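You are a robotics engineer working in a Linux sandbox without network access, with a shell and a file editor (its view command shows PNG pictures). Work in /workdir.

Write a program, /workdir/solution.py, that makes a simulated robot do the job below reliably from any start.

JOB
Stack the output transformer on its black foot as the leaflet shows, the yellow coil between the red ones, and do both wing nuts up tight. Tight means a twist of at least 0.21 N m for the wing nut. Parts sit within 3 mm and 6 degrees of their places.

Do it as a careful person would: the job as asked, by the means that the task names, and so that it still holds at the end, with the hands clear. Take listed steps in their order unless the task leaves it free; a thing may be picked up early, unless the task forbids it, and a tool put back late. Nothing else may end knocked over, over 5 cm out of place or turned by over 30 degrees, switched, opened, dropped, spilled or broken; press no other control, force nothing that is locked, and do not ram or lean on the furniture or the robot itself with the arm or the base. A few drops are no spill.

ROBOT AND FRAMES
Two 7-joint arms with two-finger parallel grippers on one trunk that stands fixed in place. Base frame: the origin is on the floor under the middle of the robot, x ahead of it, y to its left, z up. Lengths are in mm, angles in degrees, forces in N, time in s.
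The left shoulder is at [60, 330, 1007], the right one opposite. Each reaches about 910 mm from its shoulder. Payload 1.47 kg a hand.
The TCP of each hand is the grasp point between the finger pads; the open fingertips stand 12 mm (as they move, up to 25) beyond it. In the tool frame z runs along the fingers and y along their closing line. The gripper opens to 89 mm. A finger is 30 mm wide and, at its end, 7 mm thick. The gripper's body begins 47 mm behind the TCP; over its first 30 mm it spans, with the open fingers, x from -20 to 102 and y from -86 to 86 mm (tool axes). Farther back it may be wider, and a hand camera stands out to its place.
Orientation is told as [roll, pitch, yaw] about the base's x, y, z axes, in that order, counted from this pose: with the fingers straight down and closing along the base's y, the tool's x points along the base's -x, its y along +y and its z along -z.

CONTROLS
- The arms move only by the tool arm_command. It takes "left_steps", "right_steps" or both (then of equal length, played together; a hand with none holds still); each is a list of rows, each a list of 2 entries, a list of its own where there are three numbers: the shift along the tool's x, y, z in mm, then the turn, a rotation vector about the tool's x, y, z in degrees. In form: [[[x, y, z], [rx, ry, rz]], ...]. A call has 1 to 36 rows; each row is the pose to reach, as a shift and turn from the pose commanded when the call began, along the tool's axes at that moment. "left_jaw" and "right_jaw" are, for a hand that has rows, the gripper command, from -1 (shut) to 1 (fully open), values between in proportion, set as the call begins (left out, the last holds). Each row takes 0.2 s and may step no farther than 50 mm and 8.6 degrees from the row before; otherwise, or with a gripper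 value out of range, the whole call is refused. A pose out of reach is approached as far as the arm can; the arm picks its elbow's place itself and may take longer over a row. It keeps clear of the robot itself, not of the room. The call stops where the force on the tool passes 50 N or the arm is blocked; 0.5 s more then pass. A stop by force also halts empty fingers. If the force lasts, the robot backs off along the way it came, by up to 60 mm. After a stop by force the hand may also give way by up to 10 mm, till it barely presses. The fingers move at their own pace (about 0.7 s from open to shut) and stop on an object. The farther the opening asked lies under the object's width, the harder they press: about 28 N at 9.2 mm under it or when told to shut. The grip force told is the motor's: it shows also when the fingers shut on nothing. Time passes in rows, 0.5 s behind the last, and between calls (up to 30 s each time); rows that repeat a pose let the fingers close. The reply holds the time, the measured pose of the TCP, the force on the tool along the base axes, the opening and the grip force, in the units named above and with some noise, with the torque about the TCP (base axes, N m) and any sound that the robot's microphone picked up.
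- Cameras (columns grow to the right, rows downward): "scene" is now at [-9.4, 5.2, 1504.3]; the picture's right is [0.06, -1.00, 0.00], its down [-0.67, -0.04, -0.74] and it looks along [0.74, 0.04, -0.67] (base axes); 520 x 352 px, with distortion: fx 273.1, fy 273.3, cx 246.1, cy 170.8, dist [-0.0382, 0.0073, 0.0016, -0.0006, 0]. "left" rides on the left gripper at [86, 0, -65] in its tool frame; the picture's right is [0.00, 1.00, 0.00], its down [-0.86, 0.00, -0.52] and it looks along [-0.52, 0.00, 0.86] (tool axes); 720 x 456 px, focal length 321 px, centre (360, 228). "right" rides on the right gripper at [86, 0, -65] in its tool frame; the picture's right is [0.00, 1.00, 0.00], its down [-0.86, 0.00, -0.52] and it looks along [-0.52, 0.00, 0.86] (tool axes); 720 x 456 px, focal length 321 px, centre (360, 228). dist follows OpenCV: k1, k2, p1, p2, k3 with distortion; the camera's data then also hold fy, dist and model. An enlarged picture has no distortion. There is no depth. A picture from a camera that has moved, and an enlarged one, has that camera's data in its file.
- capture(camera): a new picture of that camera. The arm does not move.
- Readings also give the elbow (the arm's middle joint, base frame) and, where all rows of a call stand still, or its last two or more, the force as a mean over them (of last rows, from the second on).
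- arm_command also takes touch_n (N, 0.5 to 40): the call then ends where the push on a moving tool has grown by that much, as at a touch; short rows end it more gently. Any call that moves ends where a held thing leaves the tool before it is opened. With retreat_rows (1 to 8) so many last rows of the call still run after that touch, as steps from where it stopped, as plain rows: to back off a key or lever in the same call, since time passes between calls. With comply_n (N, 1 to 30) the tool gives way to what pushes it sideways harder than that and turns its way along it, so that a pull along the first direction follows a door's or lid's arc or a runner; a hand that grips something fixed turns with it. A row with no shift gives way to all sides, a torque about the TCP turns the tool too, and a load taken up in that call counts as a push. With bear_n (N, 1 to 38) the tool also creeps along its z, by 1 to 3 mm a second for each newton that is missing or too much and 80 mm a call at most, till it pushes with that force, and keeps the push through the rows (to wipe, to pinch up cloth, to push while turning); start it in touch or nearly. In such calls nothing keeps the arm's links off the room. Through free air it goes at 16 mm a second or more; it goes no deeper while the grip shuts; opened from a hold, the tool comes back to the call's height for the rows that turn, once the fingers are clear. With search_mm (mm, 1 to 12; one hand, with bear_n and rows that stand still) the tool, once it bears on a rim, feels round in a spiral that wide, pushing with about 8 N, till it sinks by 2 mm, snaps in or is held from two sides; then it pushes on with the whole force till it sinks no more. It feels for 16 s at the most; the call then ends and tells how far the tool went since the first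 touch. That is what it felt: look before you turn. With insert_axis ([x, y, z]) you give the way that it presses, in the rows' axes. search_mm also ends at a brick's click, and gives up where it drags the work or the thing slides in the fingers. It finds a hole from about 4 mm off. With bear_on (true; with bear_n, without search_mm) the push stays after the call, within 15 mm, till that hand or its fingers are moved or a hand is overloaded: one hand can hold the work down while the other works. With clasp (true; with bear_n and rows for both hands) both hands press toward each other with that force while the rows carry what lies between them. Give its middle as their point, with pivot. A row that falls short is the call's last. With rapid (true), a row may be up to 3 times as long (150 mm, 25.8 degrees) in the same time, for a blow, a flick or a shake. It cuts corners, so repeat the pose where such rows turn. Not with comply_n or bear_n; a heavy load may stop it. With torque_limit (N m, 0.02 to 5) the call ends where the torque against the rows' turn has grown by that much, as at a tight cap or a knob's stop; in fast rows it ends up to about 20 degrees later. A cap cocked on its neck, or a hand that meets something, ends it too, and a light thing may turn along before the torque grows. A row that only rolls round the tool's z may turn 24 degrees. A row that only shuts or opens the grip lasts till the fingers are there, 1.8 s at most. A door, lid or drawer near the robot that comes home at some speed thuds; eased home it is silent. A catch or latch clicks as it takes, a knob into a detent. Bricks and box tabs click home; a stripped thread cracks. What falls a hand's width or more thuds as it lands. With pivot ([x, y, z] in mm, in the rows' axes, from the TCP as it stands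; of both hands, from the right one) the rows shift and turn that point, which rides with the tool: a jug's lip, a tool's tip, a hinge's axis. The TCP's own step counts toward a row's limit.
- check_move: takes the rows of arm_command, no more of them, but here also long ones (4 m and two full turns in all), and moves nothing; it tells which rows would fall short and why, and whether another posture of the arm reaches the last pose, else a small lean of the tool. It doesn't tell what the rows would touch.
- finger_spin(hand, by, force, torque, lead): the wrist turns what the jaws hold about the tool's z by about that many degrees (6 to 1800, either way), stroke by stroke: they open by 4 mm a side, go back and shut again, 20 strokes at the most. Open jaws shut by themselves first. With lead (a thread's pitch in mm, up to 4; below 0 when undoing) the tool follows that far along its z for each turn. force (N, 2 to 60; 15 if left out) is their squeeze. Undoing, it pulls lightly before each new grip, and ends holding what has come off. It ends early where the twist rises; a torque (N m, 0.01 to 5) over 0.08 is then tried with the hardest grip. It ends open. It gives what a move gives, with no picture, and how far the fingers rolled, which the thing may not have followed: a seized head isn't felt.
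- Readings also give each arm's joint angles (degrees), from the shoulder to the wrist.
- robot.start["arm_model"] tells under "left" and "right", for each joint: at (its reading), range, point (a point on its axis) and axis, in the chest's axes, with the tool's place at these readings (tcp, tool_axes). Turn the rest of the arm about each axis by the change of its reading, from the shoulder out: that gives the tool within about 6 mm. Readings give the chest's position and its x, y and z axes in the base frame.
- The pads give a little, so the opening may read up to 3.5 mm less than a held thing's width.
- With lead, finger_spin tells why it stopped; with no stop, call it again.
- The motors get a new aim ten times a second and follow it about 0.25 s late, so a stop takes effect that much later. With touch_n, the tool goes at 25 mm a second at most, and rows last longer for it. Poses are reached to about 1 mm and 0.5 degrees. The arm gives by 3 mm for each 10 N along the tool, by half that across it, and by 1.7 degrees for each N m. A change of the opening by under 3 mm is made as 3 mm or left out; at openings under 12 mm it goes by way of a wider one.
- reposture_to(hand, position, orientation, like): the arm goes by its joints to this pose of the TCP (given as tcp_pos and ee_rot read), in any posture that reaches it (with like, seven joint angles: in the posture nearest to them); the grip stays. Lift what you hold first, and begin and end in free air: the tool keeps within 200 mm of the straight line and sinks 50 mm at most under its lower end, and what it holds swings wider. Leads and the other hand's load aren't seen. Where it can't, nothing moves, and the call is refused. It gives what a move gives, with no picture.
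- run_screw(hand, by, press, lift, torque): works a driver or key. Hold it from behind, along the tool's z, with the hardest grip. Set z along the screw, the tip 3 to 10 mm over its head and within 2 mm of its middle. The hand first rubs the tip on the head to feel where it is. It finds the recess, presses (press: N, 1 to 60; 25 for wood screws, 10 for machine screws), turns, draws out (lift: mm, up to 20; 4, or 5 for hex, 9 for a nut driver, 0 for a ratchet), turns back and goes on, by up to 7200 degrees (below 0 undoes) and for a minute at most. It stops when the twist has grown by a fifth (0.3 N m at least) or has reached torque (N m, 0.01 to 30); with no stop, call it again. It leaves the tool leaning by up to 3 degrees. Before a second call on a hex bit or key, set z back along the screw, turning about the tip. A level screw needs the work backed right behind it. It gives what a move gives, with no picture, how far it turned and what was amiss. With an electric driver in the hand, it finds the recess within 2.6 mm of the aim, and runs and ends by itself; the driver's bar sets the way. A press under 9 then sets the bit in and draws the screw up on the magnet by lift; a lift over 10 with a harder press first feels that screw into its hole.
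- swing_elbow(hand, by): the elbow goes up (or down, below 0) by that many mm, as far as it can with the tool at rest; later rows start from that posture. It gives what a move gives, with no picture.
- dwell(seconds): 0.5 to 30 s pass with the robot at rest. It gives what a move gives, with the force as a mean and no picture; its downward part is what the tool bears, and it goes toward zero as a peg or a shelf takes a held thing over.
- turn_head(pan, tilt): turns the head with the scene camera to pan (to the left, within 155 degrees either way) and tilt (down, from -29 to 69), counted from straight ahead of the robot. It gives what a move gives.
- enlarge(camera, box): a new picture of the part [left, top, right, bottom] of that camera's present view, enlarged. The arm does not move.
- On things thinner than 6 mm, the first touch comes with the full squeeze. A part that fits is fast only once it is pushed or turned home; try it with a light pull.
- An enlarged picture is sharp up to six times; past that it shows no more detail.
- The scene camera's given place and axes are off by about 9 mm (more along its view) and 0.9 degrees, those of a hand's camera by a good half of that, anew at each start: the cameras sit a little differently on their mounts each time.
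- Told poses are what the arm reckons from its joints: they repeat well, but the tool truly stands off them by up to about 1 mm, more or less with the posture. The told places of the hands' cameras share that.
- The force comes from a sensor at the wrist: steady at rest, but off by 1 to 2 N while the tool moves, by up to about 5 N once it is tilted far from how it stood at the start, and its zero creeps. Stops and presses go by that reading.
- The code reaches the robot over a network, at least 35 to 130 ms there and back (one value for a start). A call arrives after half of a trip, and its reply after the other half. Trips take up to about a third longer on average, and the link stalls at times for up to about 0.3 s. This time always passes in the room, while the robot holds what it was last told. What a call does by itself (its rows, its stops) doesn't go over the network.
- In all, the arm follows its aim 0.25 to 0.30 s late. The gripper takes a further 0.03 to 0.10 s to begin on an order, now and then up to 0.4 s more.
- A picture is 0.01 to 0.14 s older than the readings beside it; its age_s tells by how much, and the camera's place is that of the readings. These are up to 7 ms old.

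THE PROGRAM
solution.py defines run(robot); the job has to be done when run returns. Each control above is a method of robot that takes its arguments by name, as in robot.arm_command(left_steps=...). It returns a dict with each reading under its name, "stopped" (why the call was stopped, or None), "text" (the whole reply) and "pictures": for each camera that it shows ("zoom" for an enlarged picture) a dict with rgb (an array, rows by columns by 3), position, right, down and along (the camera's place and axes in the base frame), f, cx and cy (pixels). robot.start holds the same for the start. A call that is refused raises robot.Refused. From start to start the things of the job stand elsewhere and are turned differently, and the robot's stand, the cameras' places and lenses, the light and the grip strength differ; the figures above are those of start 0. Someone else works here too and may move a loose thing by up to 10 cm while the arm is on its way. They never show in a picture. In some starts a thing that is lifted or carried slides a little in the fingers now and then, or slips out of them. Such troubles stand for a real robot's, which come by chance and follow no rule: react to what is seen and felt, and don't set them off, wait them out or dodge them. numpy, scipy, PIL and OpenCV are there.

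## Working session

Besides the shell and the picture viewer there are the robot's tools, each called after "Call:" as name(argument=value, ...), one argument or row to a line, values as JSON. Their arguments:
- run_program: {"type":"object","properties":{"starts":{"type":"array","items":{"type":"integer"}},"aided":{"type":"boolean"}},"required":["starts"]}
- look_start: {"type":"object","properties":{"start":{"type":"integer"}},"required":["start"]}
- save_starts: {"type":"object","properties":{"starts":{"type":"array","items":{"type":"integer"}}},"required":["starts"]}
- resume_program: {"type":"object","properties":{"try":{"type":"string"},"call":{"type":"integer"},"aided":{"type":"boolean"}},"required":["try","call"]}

Start 0 reads:
time_s: 0.0
left_tcp_pos: [487.6, 216.7, 995.9]
left_ee_rot: [0.0, 0.1, -0.1]
left_contact_force: [0.0, 0.0, 0.0]
left_ft_torque: [0.0, 0.0, 0.0]
left_gripper_width: 88.7
left_finger_force: 0.1
left_joint angles: [68.7, -10.0, -50.8, 118.8, -8.3, 67.9, -158.5]
left_elbow: [91.9, 361.1, 1300.9]
right_tcp_pos: [420.3, -264.6, 1105.4]
right_ee_rot: [0.0, 0.0, -0.1]
right_contact_force: [0.0, 0.0, 0.0]
right_ft_torque: [0.0, 0.0, 0.0]
right_gripper_width: 88.7
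right_finger_force: 0.2
right_joint angles: [88.6, -44.5, -49.9, 112.8, -32.7, 98.0, -136.7]
right_elbow: [95.0, -512.0, 1240.1]
chest position: [0.1, 0.0, 1007.1]
chest axes: [[1.0, -0.0004, 0.0], [0.0004, 1.0, 0.0], [0.0, 0.0, 1.0]]
head pan, tilt: [3.2, 42.3]
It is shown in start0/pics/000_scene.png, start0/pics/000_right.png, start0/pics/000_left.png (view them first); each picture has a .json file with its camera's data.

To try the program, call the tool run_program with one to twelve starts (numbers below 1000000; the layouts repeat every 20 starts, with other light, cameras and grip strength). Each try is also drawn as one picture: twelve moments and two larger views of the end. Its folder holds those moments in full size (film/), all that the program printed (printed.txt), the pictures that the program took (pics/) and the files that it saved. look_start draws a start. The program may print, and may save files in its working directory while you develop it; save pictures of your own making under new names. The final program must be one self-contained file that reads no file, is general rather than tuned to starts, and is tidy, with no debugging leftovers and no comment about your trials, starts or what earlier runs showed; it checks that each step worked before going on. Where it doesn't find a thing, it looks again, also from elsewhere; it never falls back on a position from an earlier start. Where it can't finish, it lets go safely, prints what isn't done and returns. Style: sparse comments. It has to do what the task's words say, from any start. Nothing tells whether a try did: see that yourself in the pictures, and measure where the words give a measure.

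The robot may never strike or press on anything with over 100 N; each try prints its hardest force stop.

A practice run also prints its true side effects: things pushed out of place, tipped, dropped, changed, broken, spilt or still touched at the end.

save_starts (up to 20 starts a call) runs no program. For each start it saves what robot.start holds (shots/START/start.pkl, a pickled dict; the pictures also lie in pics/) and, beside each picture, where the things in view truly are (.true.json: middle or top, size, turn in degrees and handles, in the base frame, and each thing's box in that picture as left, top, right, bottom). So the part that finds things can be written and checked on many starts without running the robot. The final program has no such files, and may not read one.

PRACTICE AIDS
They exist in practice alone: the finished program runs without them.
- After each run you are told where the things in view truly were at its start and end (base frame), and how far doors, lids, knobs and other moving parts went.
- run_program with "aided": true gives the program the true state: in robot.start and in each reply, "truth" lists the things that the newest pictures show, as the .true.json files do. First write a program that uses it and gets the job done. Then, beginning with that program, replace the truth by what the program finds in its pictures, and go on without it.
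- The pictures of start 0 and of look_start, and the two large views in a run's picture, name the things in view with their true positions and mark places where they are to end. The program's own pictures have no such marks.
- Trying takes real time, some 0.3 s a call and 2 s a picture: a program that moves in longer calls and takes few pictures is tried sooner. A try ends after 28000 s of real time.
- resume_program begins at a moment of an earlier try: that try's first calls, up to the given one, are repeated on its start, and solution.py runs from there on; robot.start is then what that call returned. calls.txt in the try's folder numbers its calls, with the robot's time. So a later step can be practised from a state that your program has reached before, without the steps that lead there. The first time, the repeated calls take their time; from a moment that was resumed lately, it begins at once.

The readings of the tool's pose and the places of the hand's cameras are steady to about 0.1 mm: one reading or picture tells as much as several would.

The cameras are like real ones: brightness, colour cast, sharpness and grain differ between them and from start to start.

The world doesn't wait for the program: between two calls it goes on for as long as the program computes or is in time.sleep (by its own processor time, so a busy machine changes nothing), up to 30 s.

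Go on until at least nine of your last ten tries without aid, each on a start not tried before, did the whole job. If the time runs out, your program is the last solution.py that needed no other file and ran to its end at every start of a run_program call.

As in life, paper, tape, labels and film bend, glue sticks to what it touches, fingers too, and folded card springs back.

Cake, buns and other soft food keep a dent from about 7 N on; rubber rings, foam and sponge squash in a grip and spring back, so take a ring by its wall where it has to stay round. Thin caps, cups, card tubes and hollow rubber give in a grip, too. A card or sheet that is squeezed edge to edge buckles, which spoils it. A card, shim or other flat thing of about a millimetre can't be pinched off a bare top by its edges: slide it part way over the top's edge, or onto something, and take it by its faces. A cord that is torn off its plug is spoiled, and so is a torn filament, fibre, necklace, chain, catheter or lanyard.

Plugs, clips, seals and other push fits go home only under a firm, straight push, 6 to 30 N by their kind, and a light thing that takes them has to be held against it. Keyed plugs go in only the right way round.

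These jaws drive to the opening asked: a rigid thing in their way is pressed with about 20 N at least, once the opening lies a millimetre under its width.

```bash
cd /workdir; ls -laR . | head -50; cat start0/pics/*.json; nproc; free -g; python3 -c "import numpy, scipy, cv2, PIL; print(numpy.__version__, scipy.__version__, cv2.__version__, PIL.__version__)"
```

```text
.:
total 16
drwxr-xr-x  4 agent agent 4096 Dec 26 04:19 .
drwxr-xr-x 22 root  root  4096 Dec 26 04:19 ..
drwxr-xr-x  2 agent agent 4096 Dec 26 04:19 pics
drwxr-xr-x  3 agent agent 4096 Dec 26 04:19 start0

./pics:
total 8
drwxr-xr-x 2 agent agent 4096 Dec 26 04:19 .
drwxr-xr-x 4 agent agent 4096 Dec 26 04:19 ..

./start0:
total 12
drwxr-xr-x 3 agent agent 4096 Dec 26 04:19 .
drwxr-xr-x 4 agent agent 4096 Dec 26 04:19 ..
drwxr-xr-x 2 agent agent 4096 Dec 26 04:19 pics

./start0/pics:
total 1120
drwxr-xr-x 2 agent agent   4096 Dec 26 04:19 .
drwxr-xr-x 3 agent agent   4096 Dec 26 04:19 ..
-rw-r--r-- 1 agent agent    193 Jan  1  1970 000_left.json
-rw-r--r-- 1 agent agent 424627 Jan  1  1970 000_left.png
-rw-r--r-- 1 agent agent    187 Jan  1  1970 000_right.json
-rw-r--r-- 1 agent agent 422107 Jan  1  1970 000_right.png
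-rw-r--r-- 1 agent agent    272 Jan  1  1970 000_scene.json
-rw-r--r-- 1 agent agent 270454 Jan  1  1970 000_scene.png
{"position": [401.6, 217.7, 1060.6], "right": [0.0006, 1.0, 0.0005], "down": [0.8574, -0.0007, 0.5146], "along": [0.5146, 0.0002, -0.8574], "f": 321.0, "cx": 360.0, "cy": 228.0, "age_s": 0.088}{"position": [333.8, -263.7, 1170.4], "right": [0.0016, 1.0, 0.001], "down": [0.856, -0.0019, 0.517], "along": [0.517, -0.0, -0.856], "f": 321.0, "cx": 360.0, "cy": 228.0, "age_s": 0.103}{"position": [-9.4, 5.2, 1504.3], "right": [0.0556, -0.9985, 0.0], "down": [-0.6722, -0.0374, -0.7395], "along": [0.7383, 0.0411, -0.6732], "f": 273.1, "cx": 246.1, "cy": 170.8, "fy": 273.3, "dist": [-0.0382, 0.0073, 0.0016, -0.0006, 0], "model": "radial", "age_s": 0.109}2
               total        used        free      shared  buff/cache   available
Mem:               3           0           3           0           0           3
Swap:              0           0           0
2.3.5 1.16.1 4.12.0 12.3.0
```

View /workdir/start0/pics/000_scene.png

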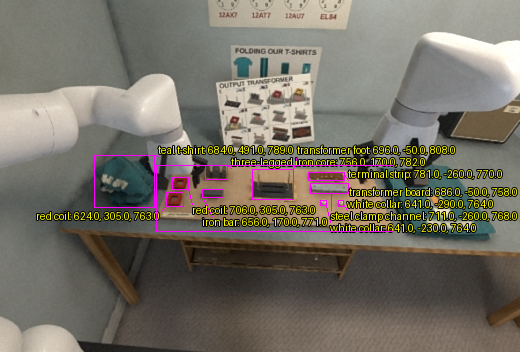

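View /workdir/start0/pics/000_right.png

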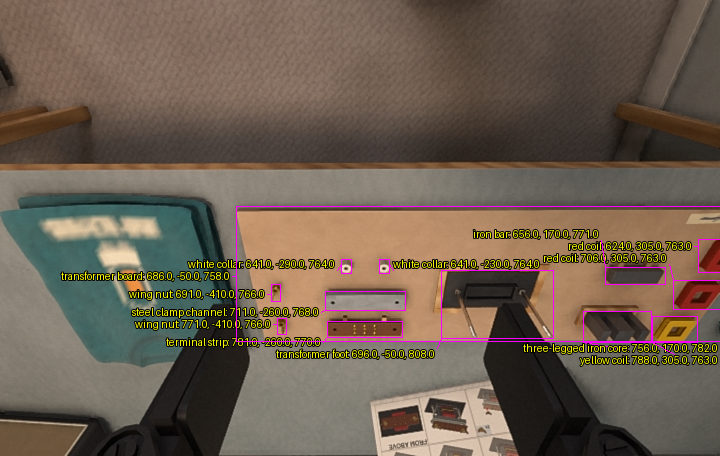

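View /workdir/start0/pics/000_left.png

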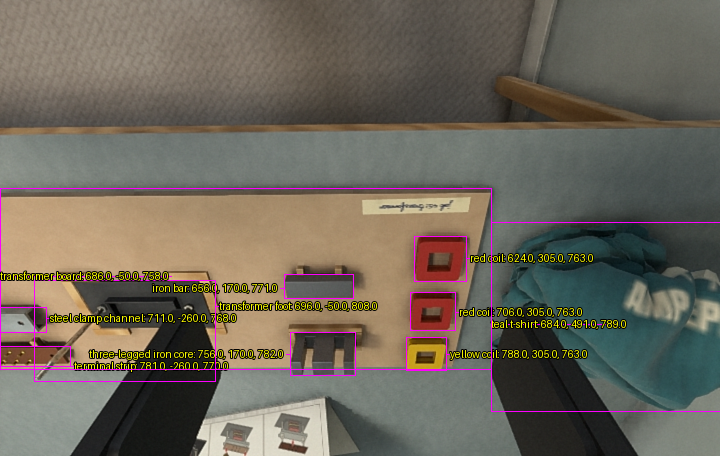

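Call:
save_starts(
  starts=[0,1,2,3,4,5,6,7,8,9,10,11,12,13,14,15,16,17,18,19],
)

```text
shots/0: start.pkl, pics/000_scene.true.json, pics/000_right.true.json, pics/000_left.true.json
shots/1: start.pkl, pics/000_scene.true.json, pics/000_right.true.json, pics/000_left.true.json
shots/2: start.pkl, pics/000_scene.true.json, pics/000_right.true.json, pics/000_left.true.json
shots/3: start.pkl, pics/000_scene.true.json, pics/000_right.true.json, pics/000_left.true.json
shots/4: start.pkl, pics/000_scene.true.json, pics/000_right.true.json, pics/000_left.true.json
shots/5: start.pkl, pics/000_scene.true.json, pics/000_right.true.json, pics/000_left.true.json
shots/6: start.pkl, pics/000_scene.true.json, pics/000_right.true.json, pics/000_left.true.json
shots/7: start.pkl, pics/000_scene.true.json, pics/000_right.true.json, pics/000_left.true.json
shots/8: start.pkl, pics/000_scene.true.json, pics/000_right.true.json, pics/000_left.true.json
shots/9: start.pkl, pics/000_scene.true.json, pics/000_right.true.json, pics/000_left.true.json
shots/10: start.pkl, pics/000_scene.true.json, pics/000_right.true.json, pics/000_left.true.json
shots/11: start.pkl, pics/000_scene.true.json, pics/000_right.true.json, pics/000_left.true.json
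shots/12: start.pkl, pics/000_scene.true.json, pics/000_right.true.json, pics/000_left.true.json
shots/13: start.pkl, pics/000_scene.true.json, pics/000_right.true.json, pics/000_left.true.json
shots/14: start.pkl, pics/000_scene.true.json, pics/000_right.true.json, pics/000_left.true.json
shots/15: start.pkl, pics/000_scene.true.json, pics/000_right.true.json, pics/000_left.true.json
shots/16: start.pkl, pics/000_scene.true.json, pics/000_right.true.json, pics/000_left.true.json
shots/17: start.pkl, pics/000_scene.true.json, pics/000_right.true.json, pics/000_left.true.json
shots/18: start.pkl, pics/000_scene.true.json, pics/000_right.true.json, pics/000_left.true.json
shots/19: start.pkl, pics/000_scene.true.json, pics/000_right.true.json, pics/000_left.true.json
```

```bash
cd /workdir; ls -R shots | head -30; cat shots/0/pics/*.true.json | head -c 9000
```

```text
shots:
0
1
10
11
12
13
14
15
16
17
18
19
2
3
4
5
6
7
8
9

shots/0:
pics
start.pkl

shots/0/pics:
000_left.json
000_left.png
000_left.true.json
{"time_s": 0.0, "things": [{"name": "three-legged iron core", "centre": [756.0, 170.0, 782.0], "size": [76.0, 25.0, 51.0], "yaw": -90.0, "tilt": 0, "foot_top_z": [757.0, 808.0], "box": [290, 332, 355, 375]}, {"name": "red coil", "centre": [706.0, 305.0, 763.0], "size": [49.0, 54.0, 12.0], "yaw": -90.0, "tilt": 0, "foot_top_z": [757.0, 769.0], "box": [410, 292, 455, 330]}, {"name": "yellow coil", "centre": [788.0, 305.0, 763.0], "size": [49.0, 54.0, 12.0], "yaw": -90.0, "tilt": 0, "foot_top_z": [757.0, 769.0], "box": [406, 337, 446, 370]}, {"name": "red coil", "centre": [624.0, 305.0, 763.0], "size": [49.0, 54.0, 12.0], "yaw": -90.0, "tilt": 0, "foot_top_z": [757.0, 769.0], "box": [414, 236, 466, 281]}, {"name": "iron bar", "centre": [656.0, 170.0, 771.0], "size": [76.0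, 25.0, 13.0], "yaw": -90.0, "tilt": 0, "foot_top_z": [765.0, 778.0], "box": [284, 274, 353, 298]}, {"name": "steel clamp channel", "centre": [711.0, -260.0, 768.0], "size": [134.0, 33.0, 12.0], "yaw": -90.0, "tilt": 0, "foot_top_z": [762.0, 774.0], "box": [0, 307, 46, 332]}, {"name": "terminal strip", "centre": [781.0, -260.0, 770.0], "size": [134.0, 34.0, 10.0], "yaw": -90.0, "tilt": 0, "foot_top_z": [765.0, 775.0], "box": [0, 346, 70, 366]}, {"name": "white collar", "centre": [641.0, -230.0, 764.0], "size": [16.0, 16.0, 14.0], "yaw": -90.0, "tilt": 0, "foot_top_z": [757.0, 771.0]}, {"name": "white collar", "centre": [641.0, -290.0, 764.0], "size": [16.0, 16.0, 14.0], "yaw": -90.0, "tilt": 0, "foot_top_z": [757.0, 771.0]}, {"name": "wing nut", "centre": [691.0, -410.0, 766.0], "size": [33.0, 14.0, 18.0], "yaw": -20.0, "tilt": 0, "foot_top_z": [757.0, 774.0]}, {"name": "wing nut", "centre": [771.0, -410.0, 766.0], "size": [33.0, 14.0, 18.0], "yaw": 10.0, "tilt": 0, "foot_top_z": [757.0, 774.0]}, {"name": "teal t-shirt", "centre": [684.0, 491.0, 789.0], "corners": [[613.0, 401.0, 748.0], [831.0, 427.0, 752.0], [785.0, 576.0, 747.0], [608.0, 555.0, 806.0]], "top_z": 889.0, "own_corners": [[692.0, 398.0, 748.0], [665.0, 502.0, 747.0], [813.0, 411.0, 757.0], [624.0, 422.0, 746.0]], "lies_open": 0.12, "neck": [716.0, 602.0, 750.0], "box": [491, 222, 720, 411]}, {"name": "transformer foot", "centre": [696.0, -50.0, 808.0], "size": [150.0, 80.0, 103.0], "yaw": -90.0, "tilt": 0, "foot_top_z": [757.0, 860.0], "box": [34, 280, 215, 381]}, {"name": "transformer board", "centre": [686.0, -50.0, 758.0], "size": [800.0, 280.0, 26.0], "yaw": -90.0, "tilt": 0, "foot_top_z": [745.0, 771.0], "box": [0, 188, 491, 369]}]}{"time_s": 0.0, "things": [{"name": "three-legged iron core", "centre":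 [756.0, 170.0, 782.0], "size": [76.0, 25.0, 51.0], "yaw": -90.0, "tilt": 0, "foot_top_z": [757.0, 808.0], "box": [583, 311, 651, 342]}, {"name": "red coil", "centre": [706.0, 305.0, 763.0], "size": [49.0, 54.0, 12.0], "yaw": -90.0, "tilt": 0, "foot_top_z": [757.0, 769.0], "box": [673, 280, 720, 309]}, {"name": "yellow coil", "centre": [788.0, 305.0, 763.0], "size": [49.0, 54.0, 12.0], "yaw": -90.0, "tilt": 0, "foot_top_z": [757.0, 769.0], "box": [652, 316, 697, 342]}, {"name": "red coil", "centre": [624.0, 305.0, 763.0], "size": [49.0, 54.0, 12.0], "yaw": -90.0, "tilt": 0, "foot_top_z": [757.0, 769.0], "box": [698, 239, 720, 272]}, {"name": "iron bar", "centre": [656.0, 170.0, 771.0], "size": [76.0, 25.0, 13.0], "yaw": -90.0, "tilt": 0, "foot_top_z": [765.0, 778.0], "box": [605, 267, 665, 284]}, {"name": "steel clamp channel", "centre": [711.0, -260.0, 768.0], "size": [134.0, 33.0, 12.0], "yaw": -90.0, "tilt": 0, "foot_top_z": [762.0, 774.0], "box": [325, 291, 405, 310]}, {"name": "terminal strip", "centre": [781.0, -260.0, 770.0], "size": [134.0, 34.0, 10.0], "yaw": -90.0, "tilt": 0, "foot_top_z": [765.0, 775.0], "box": [327, 321, 402, 337]}, {"name": "white collar", "centre": [641.0, -230.0, 764.0], "size": [16.0, 16.0, 14.0], "yaw": -90.0, "tilt": 0, "foot_top_z": [757.0, 771.0], "box": [379, 259, 389, 273]}, {"name": "white collar", "centre": [641.0, -290.0, 764.0], "size": [16.0, 16.0, 14.0], "yaw": -90.0, "tilt": 0, "foot_top_z": [757.0, 771.0], "box": [341, 259, 351, 273]}, {"name": "wing nut", "centre": [691.0, -410.0, 766.0], "size": [33.0, 14.0, 18.0], "yaw": -20.0, "tilt": 0, "foot_top_z": [757.0, 774.0], "box": [271, 284, 280, 301]}, {"name": "wing nut", "centre": [771.0, -410.0, 766.0], "size": [33.0, 14.0, 18.0], "yaw": 10.0, "tilt": 0, "foot_top_z": [757.0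, 774.0], "box": [277, 318, 286, 334]}, {"name": "teal t-shirt", "centre": [684.0, 491.0, 789.0], "corners": [[613.0, 401.0, 748.0], [831.0, 427.0, 752.0], [785.0, 576.0, 747.0], [608.0, 555.0, 806.0]], "top_z": 889.0, "own_corners": [[692.0, 398.0, 748.0], [665.0, 502.0, 747.0], [813.0, 411.0, 757.0], [624.0, 422.0, 746.0]], "lies_open": 0.12, "neck": [716.0, 602.0, 750.0]}, {"name": "transformer foot", "centre": [696.0, -50.0, 808.0], "size": [150.0, 80.0, 103.0], "yaw": -90.0, "tilt": 0, "foot_top_z": [757.0, 860.0], "box": [441, 270, 553, 338]}, {"name": "transformer board", "centre": [686.0, -50.0, 758.0], "size": [800.0, 280.0, 26.0], "yaw": -90.0, "tilt": 0, "foot_top_z": [745.0, 771.0], "box": [236, 206, 720, 341]}]}{"time_s": 0.0, "things": [{"name": "three-legged iron core", "centre": [756.0, 170.0, 782.0], "size": [76.0, 25.0, 51.0], "yaw": -90.0, "tilt": 0, "foot_top_z": [757.0, 808.0], "box": [205, 165, 227, 179]}, {"name": "red coil", "centre": [706.0, 305.0, 763.0], "size": [49.0, 54.0, 12.0], "yaw": -90.0, "tilt": 0, "foot_top_z": [757.0, 769.0], "box": [172, 177, 188, 189]}, {"name": "yellow coil", "centre": [788.0, 305.0, 763.0], "size": [49.0, 54.0, 12.0], "yaw": -90.0, "tilt": 0, "foot_top_z": [757.0, 769.0]}, {"name": "red coil", "centre": [624.0, 305.0, 763.0], "size": [49.0, 54.0, 12.0], "yaw": -90.0, "tilt": 0, "foot_top_z": [757.0, 769.0], "box": [166, 192, 183, 206]}, {"name": "iron bar", "centre": [656.0, 170.0, 771.0], "size": [76.0, 25.0, 13.0], "yaw": -90.0, "tilt": 0, "foot_top_z": [765.0, 778.0], "box": [202, 189, 223, 197]}, {"name": "steel clamp channel", "centre": [711.0, -260.0, 768.0], "size": [134.0, 33.0, 12.0], "yaw": -90.0, "tilt": 0, "foot_top_z": [762.0, 774.0], "box": [310, 183, 348, 193]}, {"name": "terminal strip", "centre":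 [781.0, -260.0, 770.0], "size": [134.0, 34.0, 10.0], "yaw": -90.0, "tilt": 0, "foot_top_z": [765.0, 775.0], "box": [308, 172, 344, 180]}, {"name": "white collar", "centre": [641.0, -230.0, 764.0], "size": [16.0, 16.0, 14.0], "yaw": -90.0, "tilt": 0, "foot_top_z": [757.0, 771.0], "box": [320, 200, 326, 205]}, {"name": "white collar", "centre": [641.0, -290.0, 764.0], "size": [16.0, 16.0, 14.0], "yaw": -90.0, "tilt": 0, "foot_top_z": [757.0, 771.0], "box": [338, 200, 343, 206]}, {"name": "wing nut", "centre": [691.0, -410.0, 766.0], "size": [33.0, 14.0, 18.0], "yaw": -20.0, "tilt": 0, "foot_top_z": [757.0, 774.0]}, {"name": "wing nut", "centre": [771.0, -410.0, 766.0], "size": [33.0, 14.0, 18.0], "yaw": 10.0, "tilt": 0, "foot_top_z": [757.0, 774.0]}, {"name": "teal t-shirt", "centre": [684.0, 491.0, 789.0], "corners": [[613.0, 401.0, 748.0], [831.0, 427.0, 752.0], [785.0, 576.0, 747.0], [608.0, 555.0, 806.0]], "top_z": 889.0, "own_corners": [[692.0, 398.0, 748.0], [665.0, 502.0, 747.0], [813.0, 411.0, 757.0], [624.0, 422.0, 746.0]], "lies_open": 0.12, "neck": [716.0, 602.0, 750.0], "box": [94, 155, 154, 207]}, {"name": "transformer foot", "centre": [696.0, -50.0, 808.0], "size": [150.0, 80.0, 103.0], "yaw": -90.0, "tilt": 0, "foot_top_z": [757.0, 860.0], "box": [252, 169, 293, 199]}, {"name": "transformer board", "centre": [686.0, -50.0, 758.0], "size": [800.0, 280.0, 26.0], "yaw": -90.0, "tilt": 0, "foot_top_z": [745.0, 771.0], "box": [156, 165, 393, 231]}]}
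```

```bash
cd /workdir; cat > dump.py <<'E'
import json,pickle,numpy as np
for s in range(20):
    th={}
    seen=set()
    L=[]
    for c in ['scene','left','right']:
        for t in json.load(open(f'shots/{s}/pics/000_{c}.true.json'))['things']:
            k=(t['name'],tuple(t['centre']))
            if k not in seen:
                seen.add(k);L.append(t)
    st=pickle.load(open(f'shots/{s}/start.pkl','rb'))
    print('==',s, st['left_tcp_pos'],st['right_tcp_pos'],st.get('chest position'),st.get('head pan, tilt'))
    print('; '.join(f"{t['name'].split()[0][:6]}{t['name'].split()[-1][:4]} {[int(v) for v in t['centre']]} {t.get('yaw')}" for t in L))
st=pickle.load(open(f'shots/0/start.pkl','rb'))
for k,v in st.items():
    if k!='pictures': print(k,repr(v))
E
python3 dump.py
python3 -c "
from PIL import Image
W=Image.new('RGB',(520*4,352*5))
for s in range(20):
    W.paste(Image.open(f'shots/{s}/pics/000_scene.png'),(520*(s%4),352*(s//4)))
W.save('pics/all_scene.png')"
```

```text
== 0 [487.6, 216.7, 995.9] [420.3, -264.6, 1105.4] [0.1, 0.0, 1007.1] [3.2, 42.3]
three-core [756, 170, 782] -90.0; redcoil [706, 305, 763] -90.0; yellowcoil [788, 305, 763] -90.0; redcoil [624, 305, 763] -90.0; ironbar [656, 170, 771] -90.0; steelchan [711, -260, 768] -90.0; terminstri [781, -260, 770] -90.0; whitecoll [641, -230, 764] -90.0; whitecoll [641, -290, 764] -90.0; wingnut [691, -410, 766] -20.0; wingnut [771, -410, 766] 10.0; tealt-sh [684, 491, 789] None; transffoot [696, -50, 808] -90.0; transfboar [686, -50, 758] -90.0
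== 1 [372.1, 580.9, 999.4] [332.6, -623.2, 1051.7] [-0.0, -0.1, 1007.1] [3.6, 52.7]
three-core [756, 170, 782] -90.0; redcoil [706, 305, 763] -90.0; yellowcoil [788, 305, 763] -90.0; redcoil [624, 305, 763] -90.0; ironbar [656, 170, 771] -90.0; steelchan [711, -260, 768] -90.0; terminstri [781, -260, 770] -90.0; whitecoll [641, -230, 764] -90.0; whitecoll [641, -290, 764] -90.0; wingnut [691, -410, 766] -20.0; wingnut [771, -410, 766] 10.0; tealt-sh [684, 491, 789] None
== 2 [446.6, 120.2, 1044.6] [332.4, -623.2, 1008.9] [0.1, 0.1, 1006.9] [-2.4, 35.4]
three-core [756, 170, 782] -90.0; redcoil [706, 305, 763] -90.0; yellowcoil [788, 305, 763] -90.0; redcoil [624, 305, 763] -90.0; ironbar [656, 170, 771] -90.0; steelchan [711, -260, 768] -90.0; terminstri [781, -260, 770] -90.0; whitecoll [641, -230, 764] -90.0; whitecoll [641, -290, 764] -90.0; wingnut [691, -410, 766] -20.0; wingnut [771, -410, 766] 10.0; transffoot [696, -50, 808] -90.0; transfboar [686, -50, 758] -90.0; foldedt-sh [707, -633, 774] -89.0; foldedt-sh [713, -628, 754] -91.0
== 3 [289.0, 514.7, 1034.2] [561.9, -282.4, 997.6] [-0.0, 0.1, 1006.9] [0.7, 47.9]
three-core [756, 170, 782] -90.0; redcoil [706, 305, 763] -90.0; yellowcoil [788, 305, 763] -90.0; redcoil [624, 305, 763] -90.0; ironbar [656, 170, 771] -90.0; steelchan [711, -260, 768] -90.0; terminstri [781, -260, 770] -90.0; whitecoll [641, -230, 764] -90.0; whitecoll [641, -290, 764] -90.0; wingnut [691, -410, 766] -20.0; wingnut [771, -410, 766] 10.0; transffoot [696, -50, 808] -90.0; transfboar [686, -50, 758] -90.0; foldedt-sh [707, -633, 774] -89.0; foldedt-sh [713, -628, 754] -91.0
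== 4 [288.7, 514.8, 1191.8] [332.4, -623.6, 1083.8] [-0.0, -0.1, 1007.1] [-5.9, 47.7]
three-core [756, 170, 782] -90.0; redcoil [706, 305, 763] -90.0; yellowcoil [788, 305, 763] -90.0; redcoil [624, 305, 763] -90.0; ironbar [656, 170, 771] -90.0; steelchan [711, -260, 768] -90.0; terminstri [781, -260, 770] -90.0; whitecoll [641, -230, 764] -90.0; whitecoll [641, -290, 764] -90.0; wingnut [691, -410, 766] -20.0; wingnut [771, -410, 766] 10.0
== 5 [425.7, 181.8, 1048.3] [332.7, -623.4, 1072.6] [0.0, -0.1, 1006.9] [-1.7, 46.4]
three-core [756, 170, 782] -90.0; redcoil [706, 305, 763] -90.0; yellowcoil [788, 305, 763] -90.0; redcoil [624, 305, 763] -90.0; ironbar [656, 170, 771] -90.0; steelchan [711, -260, 768] -90.0; terminstri [781, -260, 770] -90.0; whitecoll [641, -230, 764] -90.0; whitecoll [641, -290, 764] -90.0; wingnut [691, -410, 766] -20.0; wingnut [771, -410, 766] 10.0
== 6 [289.2, 514.3, 1045.0] [332.7, -623.6, 1046.1] [-0.1, 0.1, 1007.0] [-1.4, 46.0]
three-core [756, 170, 782] -90.0; redcoil [706, 305, 763] -90.0; yellowcoil [788, 305, 763] -90.0; redcoil [624, 305, 763] -90.0; ironbar [656, 170, 771] -90.0; steelchan [711, -260, 768] -90.0; terminstri [781, -260, 770] -90.0; whitecoll [641, -230, 764] -90.0; whitecoll [641, -290, 764] -90.0; wingnut [771, -410, 766] 10.0
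== 7 [482.3, 126.3, 999.3] [332.6, -623.4, 1091.1] [0.1, 0.1, 1007.0] [0.0, 45.9]
three-core [756, 170, 782] -90.0; redcoil [706, 305, 763] -90.0; yellowcoil [788, 305, 763] -90.0; redcoil [624, 305, 763] -90.0; ironbar [656, 170, 771] -90.0; steelchan [711, -260, 768] -90.0; terminstri [781, -260, 770] -90.0; whitecoll [641, -230, 764] -90.0; whitecoll [641, -290, 764] -90.0; wingnut [691, -410, 766] -20.0; wingnut [771, -410, 766] 10.0; transffoot [696, -50, 808] -90.0; transfboar [686, -50, 758] -90.0
== 8 [289.2, 514.3, 1028.1] [332.2, -624.1, 1049.9] [0.2, 0.0, 1007.1] [-14.3, 41.9]
three-core [756, 170, 782] -90.0; redcoil [706, 305, 763] -90.0; yellowcoil [788, 305, 763] -90.0; redcoil [624, 305, 763] -90.0; ironbar [656, 170, 771] -90.0; steelchan [711, -260, 768] -90.0; terminstri [781, -260, 770] -90.0; whitecoll [641, -230, 764] -90.0; whitecoll [641, -290, 764] -90.0; wingnut [691, -410, 766] -20.0; wingnut [771, -410, 766] 10.0
== 9 [372.4, 581.2, 1095.3] [546.7, -234.7, 999.0] [0.1, -0.1, 1007.0] [-0.1, 45.4]
three-core [756, 170, 782] -90.0; redcoil [706, 305, 763] -90.0; yellowcoil [788, 305, 763] -90.0; redcoil [624, 305, 763] -90.0; ironbar [656, 170, 771] -90.0; steelchan [711, -260, 768] -90.0; terminstri [781, -260, 770] -90.0; whitecoll [641, -230, 764] -90.0; whitecoll [641, -290, 764] -90.0; wingnut [691, -410, 766] -20.0; wingnut [771, -410, 766] 10.0; transffoot [696, -50, 808] -90.0; transfboar [686, -50, 758] -90.0; tealt-sh [684, 491, 789] None
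== 10 [372.6, 581.2, 1054.2] [419.2, -267.3, 1082.6] [-0.1, -0.0, 1007.0] [-7.1, 47.3]
three-core [756, 170, 782] -90.0; redcoil [706, 305, 763] -90.0; yellowcoil [788, 305, 763] -90.0; redcoil [624, 305, 763] -90.0; ironbar [656, 170, 771] -90.0; steelchan [711, -260, 768] -90.0; terminstri [781, -260, 770] -90.0; whitecoll [641, -230, 764] -90.0; whitecoll [641, -290, 764] -90.0; wingnut [691, -410, 766] -20.0; wingnut [771, -410, 766] 10.0; tealt-sh [684, 491, 789] None
== 11 [288.6, 513.8, 1029.3] [332.3, -623.5, 1030.0] [0.1, -0.2, 1007.1] [-1.0, 48.1]
three-core [756, 170, 782] -90.0; redcoil [706, 305, 763] -90.0; yellowcoil [788, 305, 763] -90.0; redcoil [624, 305, 763] -90.0; ironbar [656, 170, 771] -90.0; steelchan [711, -260, 768] -90.0; terminstri [781, -260, 770] -90.0; whitecoll [641, -230, 764] -90.0; whitecoll [641, -290, 764] -90.0; wingnut [771, -410, 766] 10.0
== 12 [372.6, 581.0, 1089.8] [407.7, -219.6, 1074.7] [0.1, 0.0, 1007.0] [-0.2, 45.3]
three-core [756, 170, 782] -90.0; redcoil [706, 305, 763] -90.0; yellowcoil [788, 305, 763] -90.0; redcoil [624, 305, 763] -90.0; ironbar [656, 170, 771] -90.0; steelchan [711, -260, 768] -90.0; terminstri [781, -260, 770] -90.0; whitecoll [641, -230, 764] -90.0; whitecoll [641, -290, 764] -90.0; tealt-sh [684, 491, 789] None
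== 13 [289.5, 513.7, 1165.3] [332.8, -623.2, 1077.3] [-0.0, 0.0, 1007.0] [-3.0, 46.0]
three-core [756, 170, 782] -90.0; redcoil [706, 305, 763] -90.0; yellowcoil [788, 305, 763] -90.0; redcoil [624, 305, 763] -90.0; ironbar [656, 170, 771] -90.0; steelchan [711, -260, 768] -90.0; terminstri [781, -260, 770] -90.0; whitecoll [641, -230, 764] -90.0; whitecoll [641, -290, 764] -90.0; wingnut [691, -410, 766] -20.0; wingnut [771, -410, 766] 10.0
== 14 [288.4, 514.2, 1033.3] [331.9, -623.0, 1094.4] [-0.1, -0.1, 1007.0] [4.1, 39.3]
three-core [756, 170, 782] -90.0; redcoil [706, 305, 763] -90.0; yellowcoil [788, 305, 763] -90.0; redcoil [624, 305, 763] -90.0; ironbar [656, 170, 771] -90.0; steelchan [711, -260, 768] -90.0; terminstri [781, -260, 770] -90.0; whitecoll [641, -230, 764] -90.0; whitecoll [641, -290, 764] -90.0; wingnut [771, -410, 766] 10.0
== 15 [288.7, 514.1, 1044.8] [332.4, -623.4, 1014.9] [-0.0, -0.1, 1007.2] [-5.2, 55.0]
three-core [756, 170, 782] -90.0; redcoil [706, 305, 763] -90.0; yellowcoil [788, 305, 763] -90.0; redcoil [624, 305, 763] -90.0; ironbar [656, 170, 771] -90.0; steelchan [711, -260, 768] -90.0; terminstri [781, -260, 770] -90.0; whitecoll [641, -230, 764] -90.0; whitecoll [641, -290, 764] -90.0; wingnut [691, -410, 766] -20.0; wingnut [771, -410, 766] 10.0; foldedt-sh [707, -633, 774] -89.0; foldedt-sh [713, -628, 754] -91.0
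== 16 [449.7, 109.6, 1055.0] [567.1, -286.9, 1016.1] [-0.0, 0.2, 1006.9] [-13.6, 40.0]
three-core [756, 170, 782] -90.0; redcoil [706, 305, 763] -90.0; yellowcoil [788, 305, 763] -90.0; redcoil [624, 305, 763] -90.0; ironbar [656, 170, 771] -90.0; steelchan [711, -260, 768] -90.0; terminstri [781, -260, 770] -90.0; whitecoll [641, -230, 764] -90.0; whitecoll [641, -290, 764] -90.0; wingnut [691, -410, 766] -20.0; wingnut [771, -410, 766] 10.0; transffoot [696, -50, 808] -90.0; transfboar [686, -50, 758] -90.0; foldedt-sh [707, -633, 774] -89.0; foldedt-sh [713, -628, 754] -91.0
== 17 [428.1, 175.2, 1068.5] [332.5, -623.3, 1057.0] [0.1, -0.1, 1007.0] [3.5, 40.5]
three-core [756, 170, 782] -90.0; redcoil [706, 305, 763] -90.0; yellowcoil [788, 305, 763] -90.0; redcoil [624, 305, 763] -90.0; ironbar [656, 170, 771] -90.0; steelchan [711, -260, 768] -90.0; terminstri [781, -260, 770] -90.0; whitecoll [641, -230, 764] -90.0; whitecoll [641, -290, 764] -90.0; wingnut [691, -410, 766] -20.0; wingnut [771, -410, 766] 10.0
== 18 [371.8, 580.7, 1009.1] [332.9, -623.2, 1044.2] [0.0, -0.2, 1006.8] [-14.3, 42.8]
three-core [756, 170, 782] -90.0; redcoil [706, 305, 763] -90.0; yellowcoil [788, 305, 763] -90.0; redcoil [624, 305, 763] -90.0; ironbar [656, 170, 771] -90.0; steelchan [711, -260, 768] -90.0; terminstri [781, -260, 770] -90.0; whitecoll [641, -230, 764] -90.0; whitecoll [641, -290, 764] -90.0; wingnut [771, -410, 766] 10.0; tealt-sh [684, 491, 789] None
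== 19 [357.3, 160.4, 1099.8] [404.6, -225.8, 1105.5] [0.3, 0.1, 1007.0] [4.8, 39.8]
three-core [756, 170, 782] -90.0; redcoil [706, 305, 763] -90.0; yellowcoil [788, 305, 763] -90.0; redcoil [624, 305, 763] -90.0; ironbar [656, 170, 771] -90.0; steelchan [711, -260, 768] -90.0; terminstri [781, -260, 770] -90.0; whitecoll [641, -230, 764] -90.0; whitecoll [641, -290, 764] -90.0; wingnut [691, -410, 766] -20.0; wingnut [771, -410, 766] 10.0
stopped None
text 'time_s: 0.0\nleft_tcp_pos: [487.6, 216.7, 995.9]\nleft_ee_rot: [0.0, 0.1, -0.1]\nleft_contact_force: [0.0, 0.0, 0.0]\nleft_ft_torque: [0.0, 0.0, 0.0]\nleft_gripper_width: 88.7\nleft_finger_force: 0.1\nleft_joint angles: [68.7, -10.0, -50.8, 118.8, -8.3, 67.9, -158.5]\nleft_elbow: [91.9, 361.1, 1300.9]\nright_tcp_pos: [420.3, -264.6, 1105.4]\nright_ee_rot: [0.0, 0.0, -0.1]\nright_contact_force: [0.0, 0.0, 0.0]\nright_ft_torque: [0.0, 0.0, 0.0]\nright_gripper_width: 88.7\nright_finger_force: 0.2\nright_joint angles: [88.6, -44.5, -49.9, 112.8, -32.7, 98.0, -136.7]\nright_elbow: [95.0, -512.0, 1240.1]\nchest position: [0.1, 0.0, 1007.1]\nchest axes: [[1.0, -0.0004, 0.0], [0.0004, 1.0, 0.0], [0.0, 0.0, 1.0]]\nhead pan, tilt: [3.2, 42.3]'
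time_s 0.0
left_tcp_pos [487.6, 216.7, 995.9]
left_ee_rot [0.0, 0.1, -0.1]
left_contact_force [0.0, 0.0, 0.0]
left_ft_torque [0.0, 0.0, 0.0]
left_gripper_width 88.7
left_finger_force 0.1
left_joint angles [68.7, -10.0, -50.8, 118.8, -8.3, 67.9, -158.5]
left_elbow [91.9, 361.1, 1300.9]
right_tcp_pos [420.3, -264.6, 1105.4]
right_ee_rot [0.0, 0.0, -0.1]
right_contact_force [0.0, 0.0, 0.0]
right_ft_torque [0.0, 0.0, 0.0]
right_gripper_width 88.7
right_finger_force 0.2
right_joint angles [88.6, -44.5, -49.9, 112.8, -32.7, 98.0, -136.7]
right_elbow [95.0, -512.0, 1240.1]
chest position [0.1, 0.0, 1007.1]
chest axes [[1.0, -0.0004, 0.0], [0.0004, 1.0, 0.0], [0.0, 0.0, 1.0]]
head pan, tilt [3.2, 42.3]
arm_model {'left': {'at': [68.72, -9.96, -50.76, 118.76, -8.29, 67.93, -158.49], 'range': [[-175.0, 175.0], [-116.0, 118.0], [-175.0, 175.0], [-3.0, 181.0], [-175.0, 175.0], [-95.0, 178.0], [-175.0, 175.0]], 'point': [[60.0, 330.0, 0.0], [60.0, 330.0, 0.0], [41.6, 377.2, 288.6], [91.4, 361.5, 294.3], [417.4, 244.8, 235.9], [417.4, 244.8, 235.9], [487.8, 216.9, 138.7]], 'axis': [[0.0, 0.0, -1.0], [0.9318, 0.3629, 0.0], [0.0628, -0.1611, -0.9849], [0.3126, 0.9404, -0.1339], [-0.8611, 0.34, 0.378], [0.3671, 0.9302, -0.0005], [0.0024, -0.0004, 1.0]], 'slides': [False, False, False, False, False, False, False], 'tcp': [487.5, 217.0, -11.1], 'tool_axes': [[-1.0, 0.0006, 0.0024], [0.0006, 1.0, 0.0004], [-0.0024, 0.0004, -1.0]]}, 'right': {'at': [88.56, -44.47, -49.85, 112.81, -32.72, 97.98, -136.71], 'range': [[-175.0, 175.0], [-116.0, 118.0], [-175.0, 175.0], [-3.0, 181.0], [-175.0, 175.0], [-95.0, 178.0], [-175.0, 175.0]], 'point': [[60.0, -330.0, 0.0], [60.0, -330.0, 0.0], [54.8, -535.2, 209.1], [95.6, -512.0, 232.8], [364.9, -316.7, 345.2], [364.9, -316.7, 345.2], [420.3, -264.6, 248.3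]], 'axis': [[0.0, 0.0, 1.0], [-0.9997, 0.0252, 0.0], [-0.0176, -0.7003, 0.7136], [-0.6308, 0.5616, 0.5355], [0.7219, 0.6778, 0.1396], [-0.6845, 0.729, 0.0003], [0.0004, 0.0008, -1.0]], 'slides': [False, False, False, False, False, False, False], 'tcp': [420.4, -264.5, 98.5], 'tool_axes': [[-1.0, 0.0017, -0.0004], [0.0017, 1.0, 0.0008], [0.0004, 0.0008, -1.0]]}}
```

View /workdir/pics/all_scene.png

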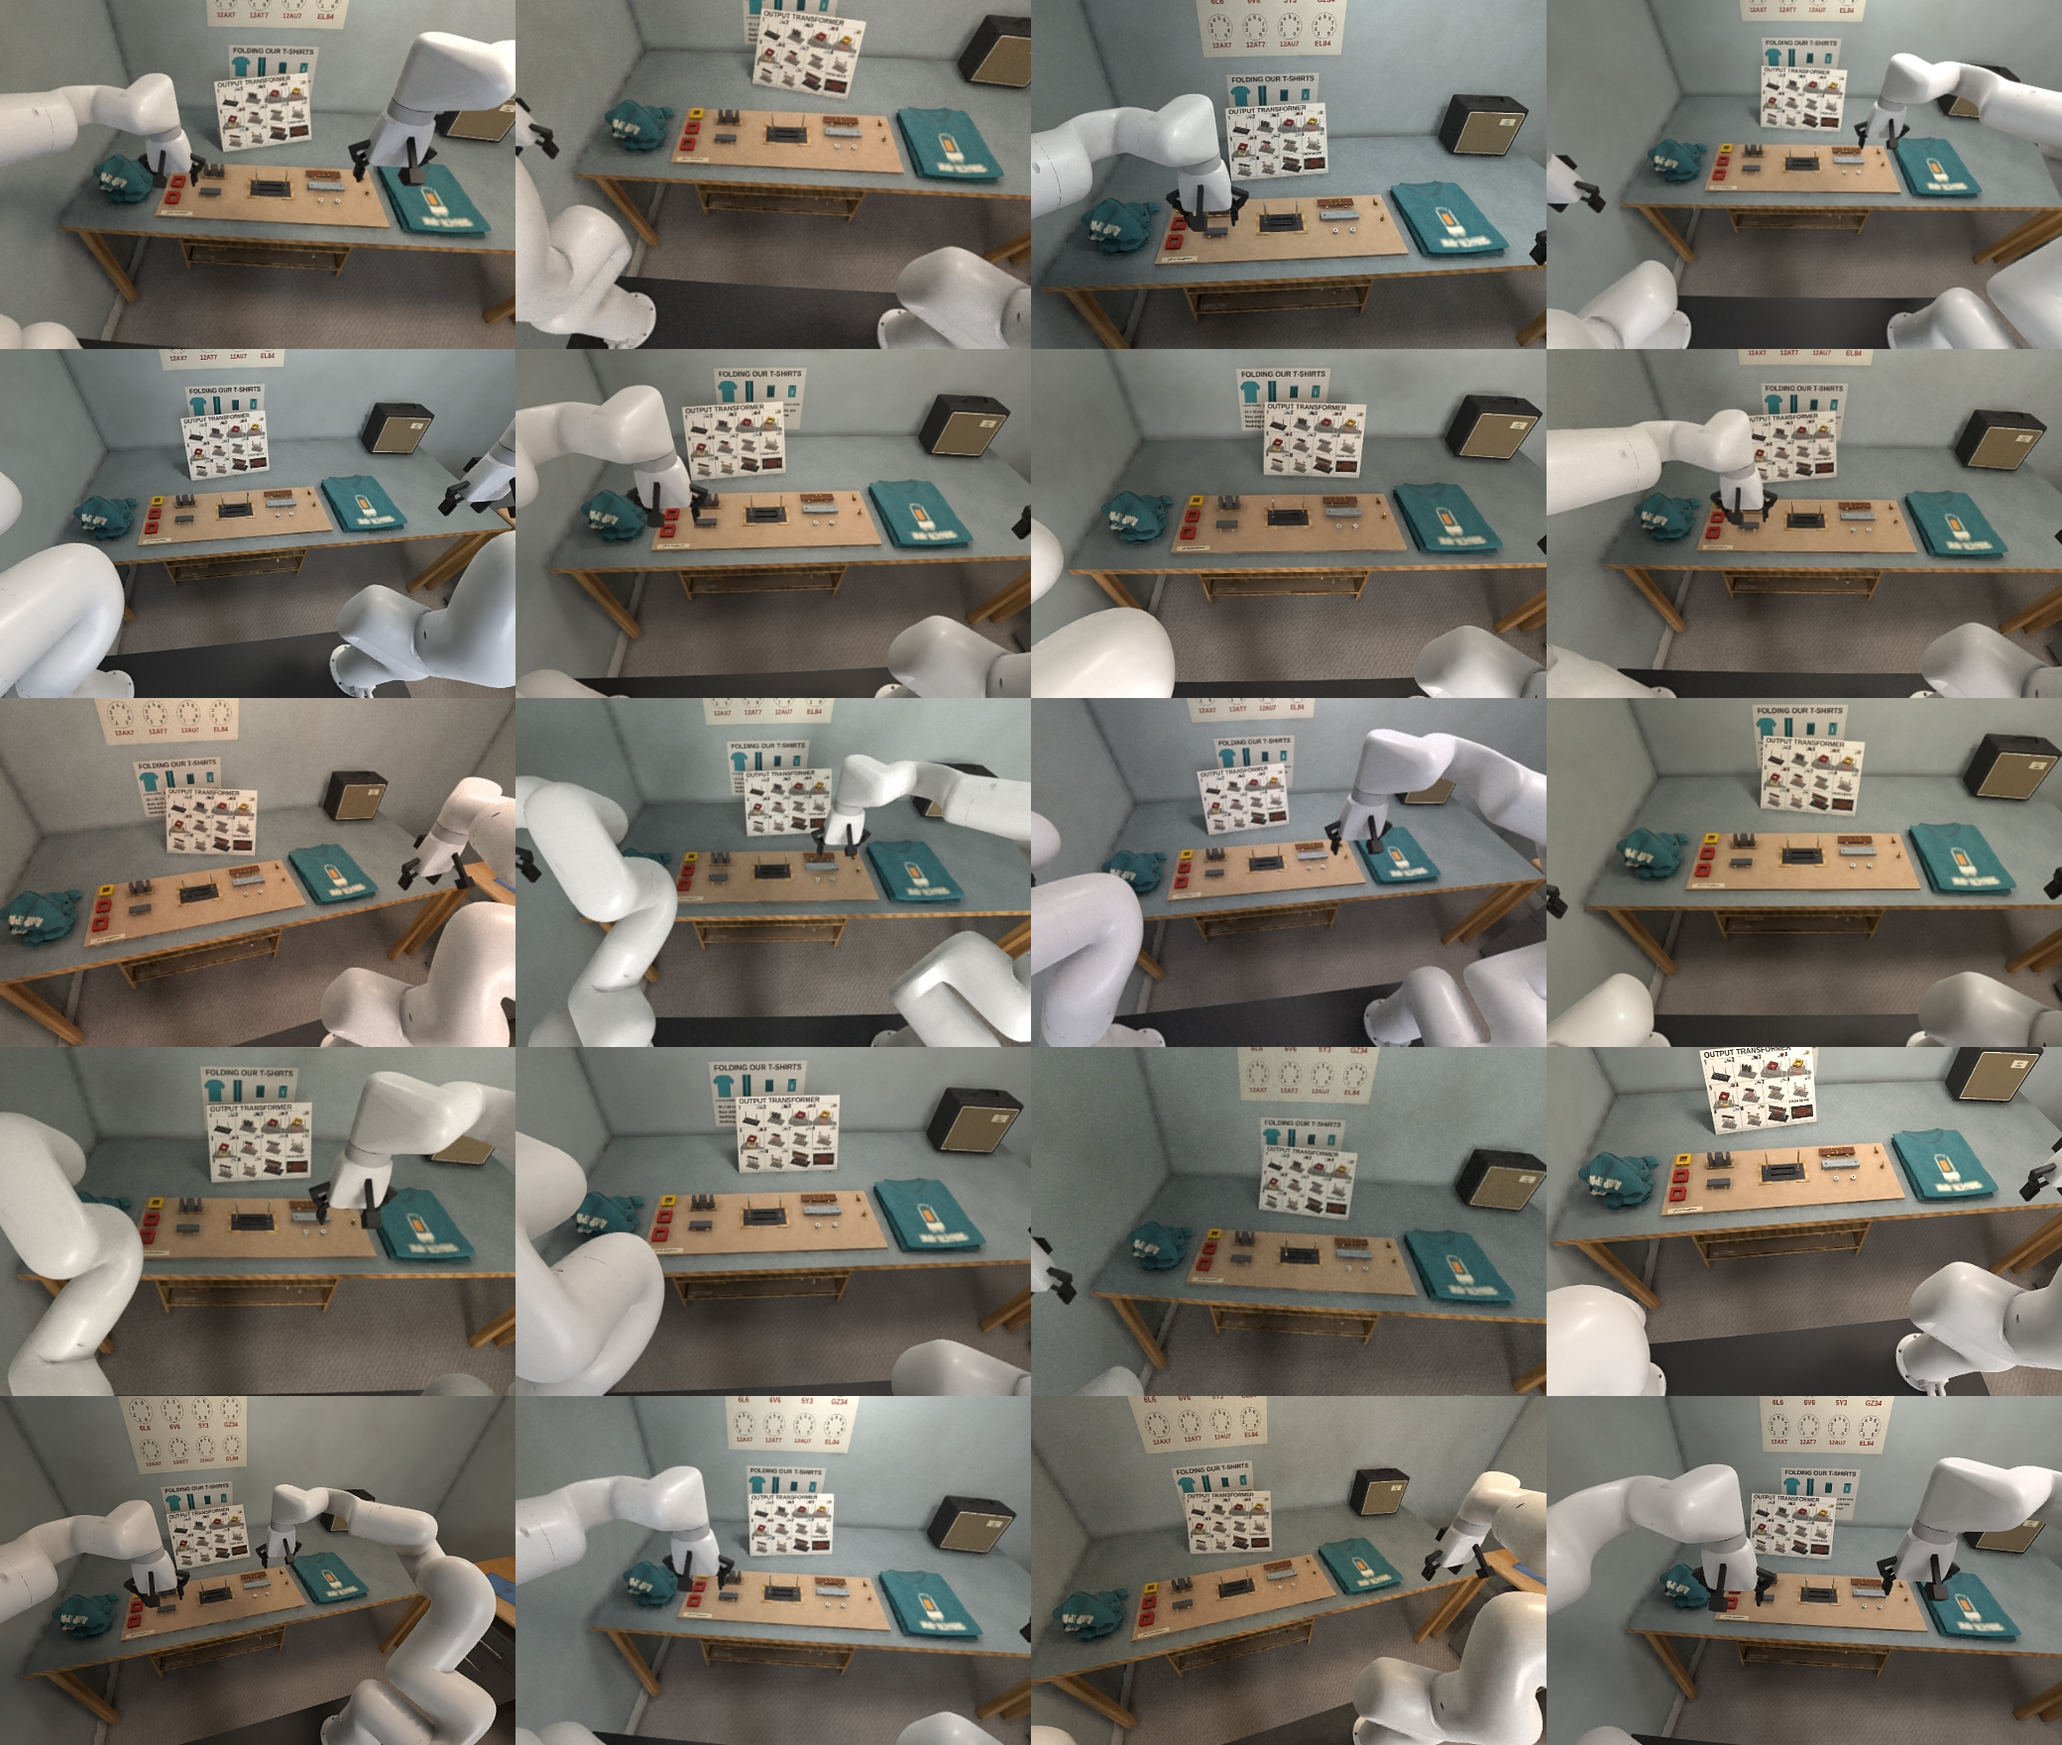

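```bash
cd /workdir; cat > base.py <<'E'
import numpy as np, cv2, pickle
from scipy.spatial.transform import Rotation as Rot
R0 = np.diag([-1.0, 1.0, -1.0])
def rot_of(rpy): return Rot.from_euler('xyz', rpy, degrees=True).as_matrix() @ R0
def rpy_of(R): return Rot.from_matrix(R @ R0).as_euler('xyz', degrees=True)
class Arm:
    def __init__(s, robot, side):
        s.robot, s.side = robot, side
        s.last = robot.start
        s.p = np.array(robot.start[side+'_tcp_pos'], float); s.R = rot_of(robot.start[side+'_ee_rot'])
    def rd(s, k): return np.array(s.last[s.side+'_'+k])
    def go(s, p, R=None, jaw=None, step=40, hold=1, **kw):
        p = np.array(p, float); R = s.R if R is None else R
        d = s.R.T @ (p - s.p); rv = Rot.from_matrix(s.R.T @ R).as_rotvec(degrees=True)
        n = int(max(1, np.ceil(np.linalg.norm(d)/step), np.ceil(np.linalg.norm(rv)/8)))
        rows = [[list(d*i/n), list(rv*i/n)] for i in list(range(1, n+1))+[n]*hold]
        a = {s.side+'_steps': rows}
        if jaw is not None: a[s.side+'_jaw'] = jaw
        s.last = s.robot.arm_command(**a, **kw)
        s.p, s.R = p, R
        print(s.side, 'go', p.round(1), rpy_of(R).round(1), '->', s.rd('tcp_pos'), s.rd('ee_rot'), s.rd('joint angles'), s.last['stopped'], list(s.last['pictures']))
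        return s.last
E
cat base.py > solution.py; cat >> solution.py <<'E'
def run(robot):
    L, R = Arm(robot,'left'), Arm(robot,'right')
    r = robot.capture(camera='scene'); print(r['text']); print({k:v for k,v in r['pictures']['scene'].items() if k!='rgb'})
    r = robot.enlarge(camera='scene', box=[205,65,325,160]); print(r['text']); print({k:(v if k!='rgb' else v.shape) for k,v in r['pictures']['zoom'].items()})
    r = R.go([620,-50,1000], rot_of([0,-45,0])); print(r['text'])
    R.go([780,-50,950], rot_of([0,-55,0]))
    robot.capture(camera='right')
    robot.enlarge(camera='right', box=[180,60,540,400])
    R.go([680,-50,900], rot_of([0,0,0]))
    robot.capture(camera='right')
    R.go([700,-260,860], rot_of([0,0,0]))
    robot.capture(camera='right')
    R.go([700,-400,850], rot_of([0,0,0]))
    robot.capture(camera='right')
    robot.enlarge(camera='right', box=[260,120,460,330])
    L.go([700,170,880], rot_of([0,0,0]))
    robot.capture(camera='left')
    L.go([680,300,860], rot_of([0,0,0]))
    robot.capture(camera='left')
E
```

```text
(no output)
```

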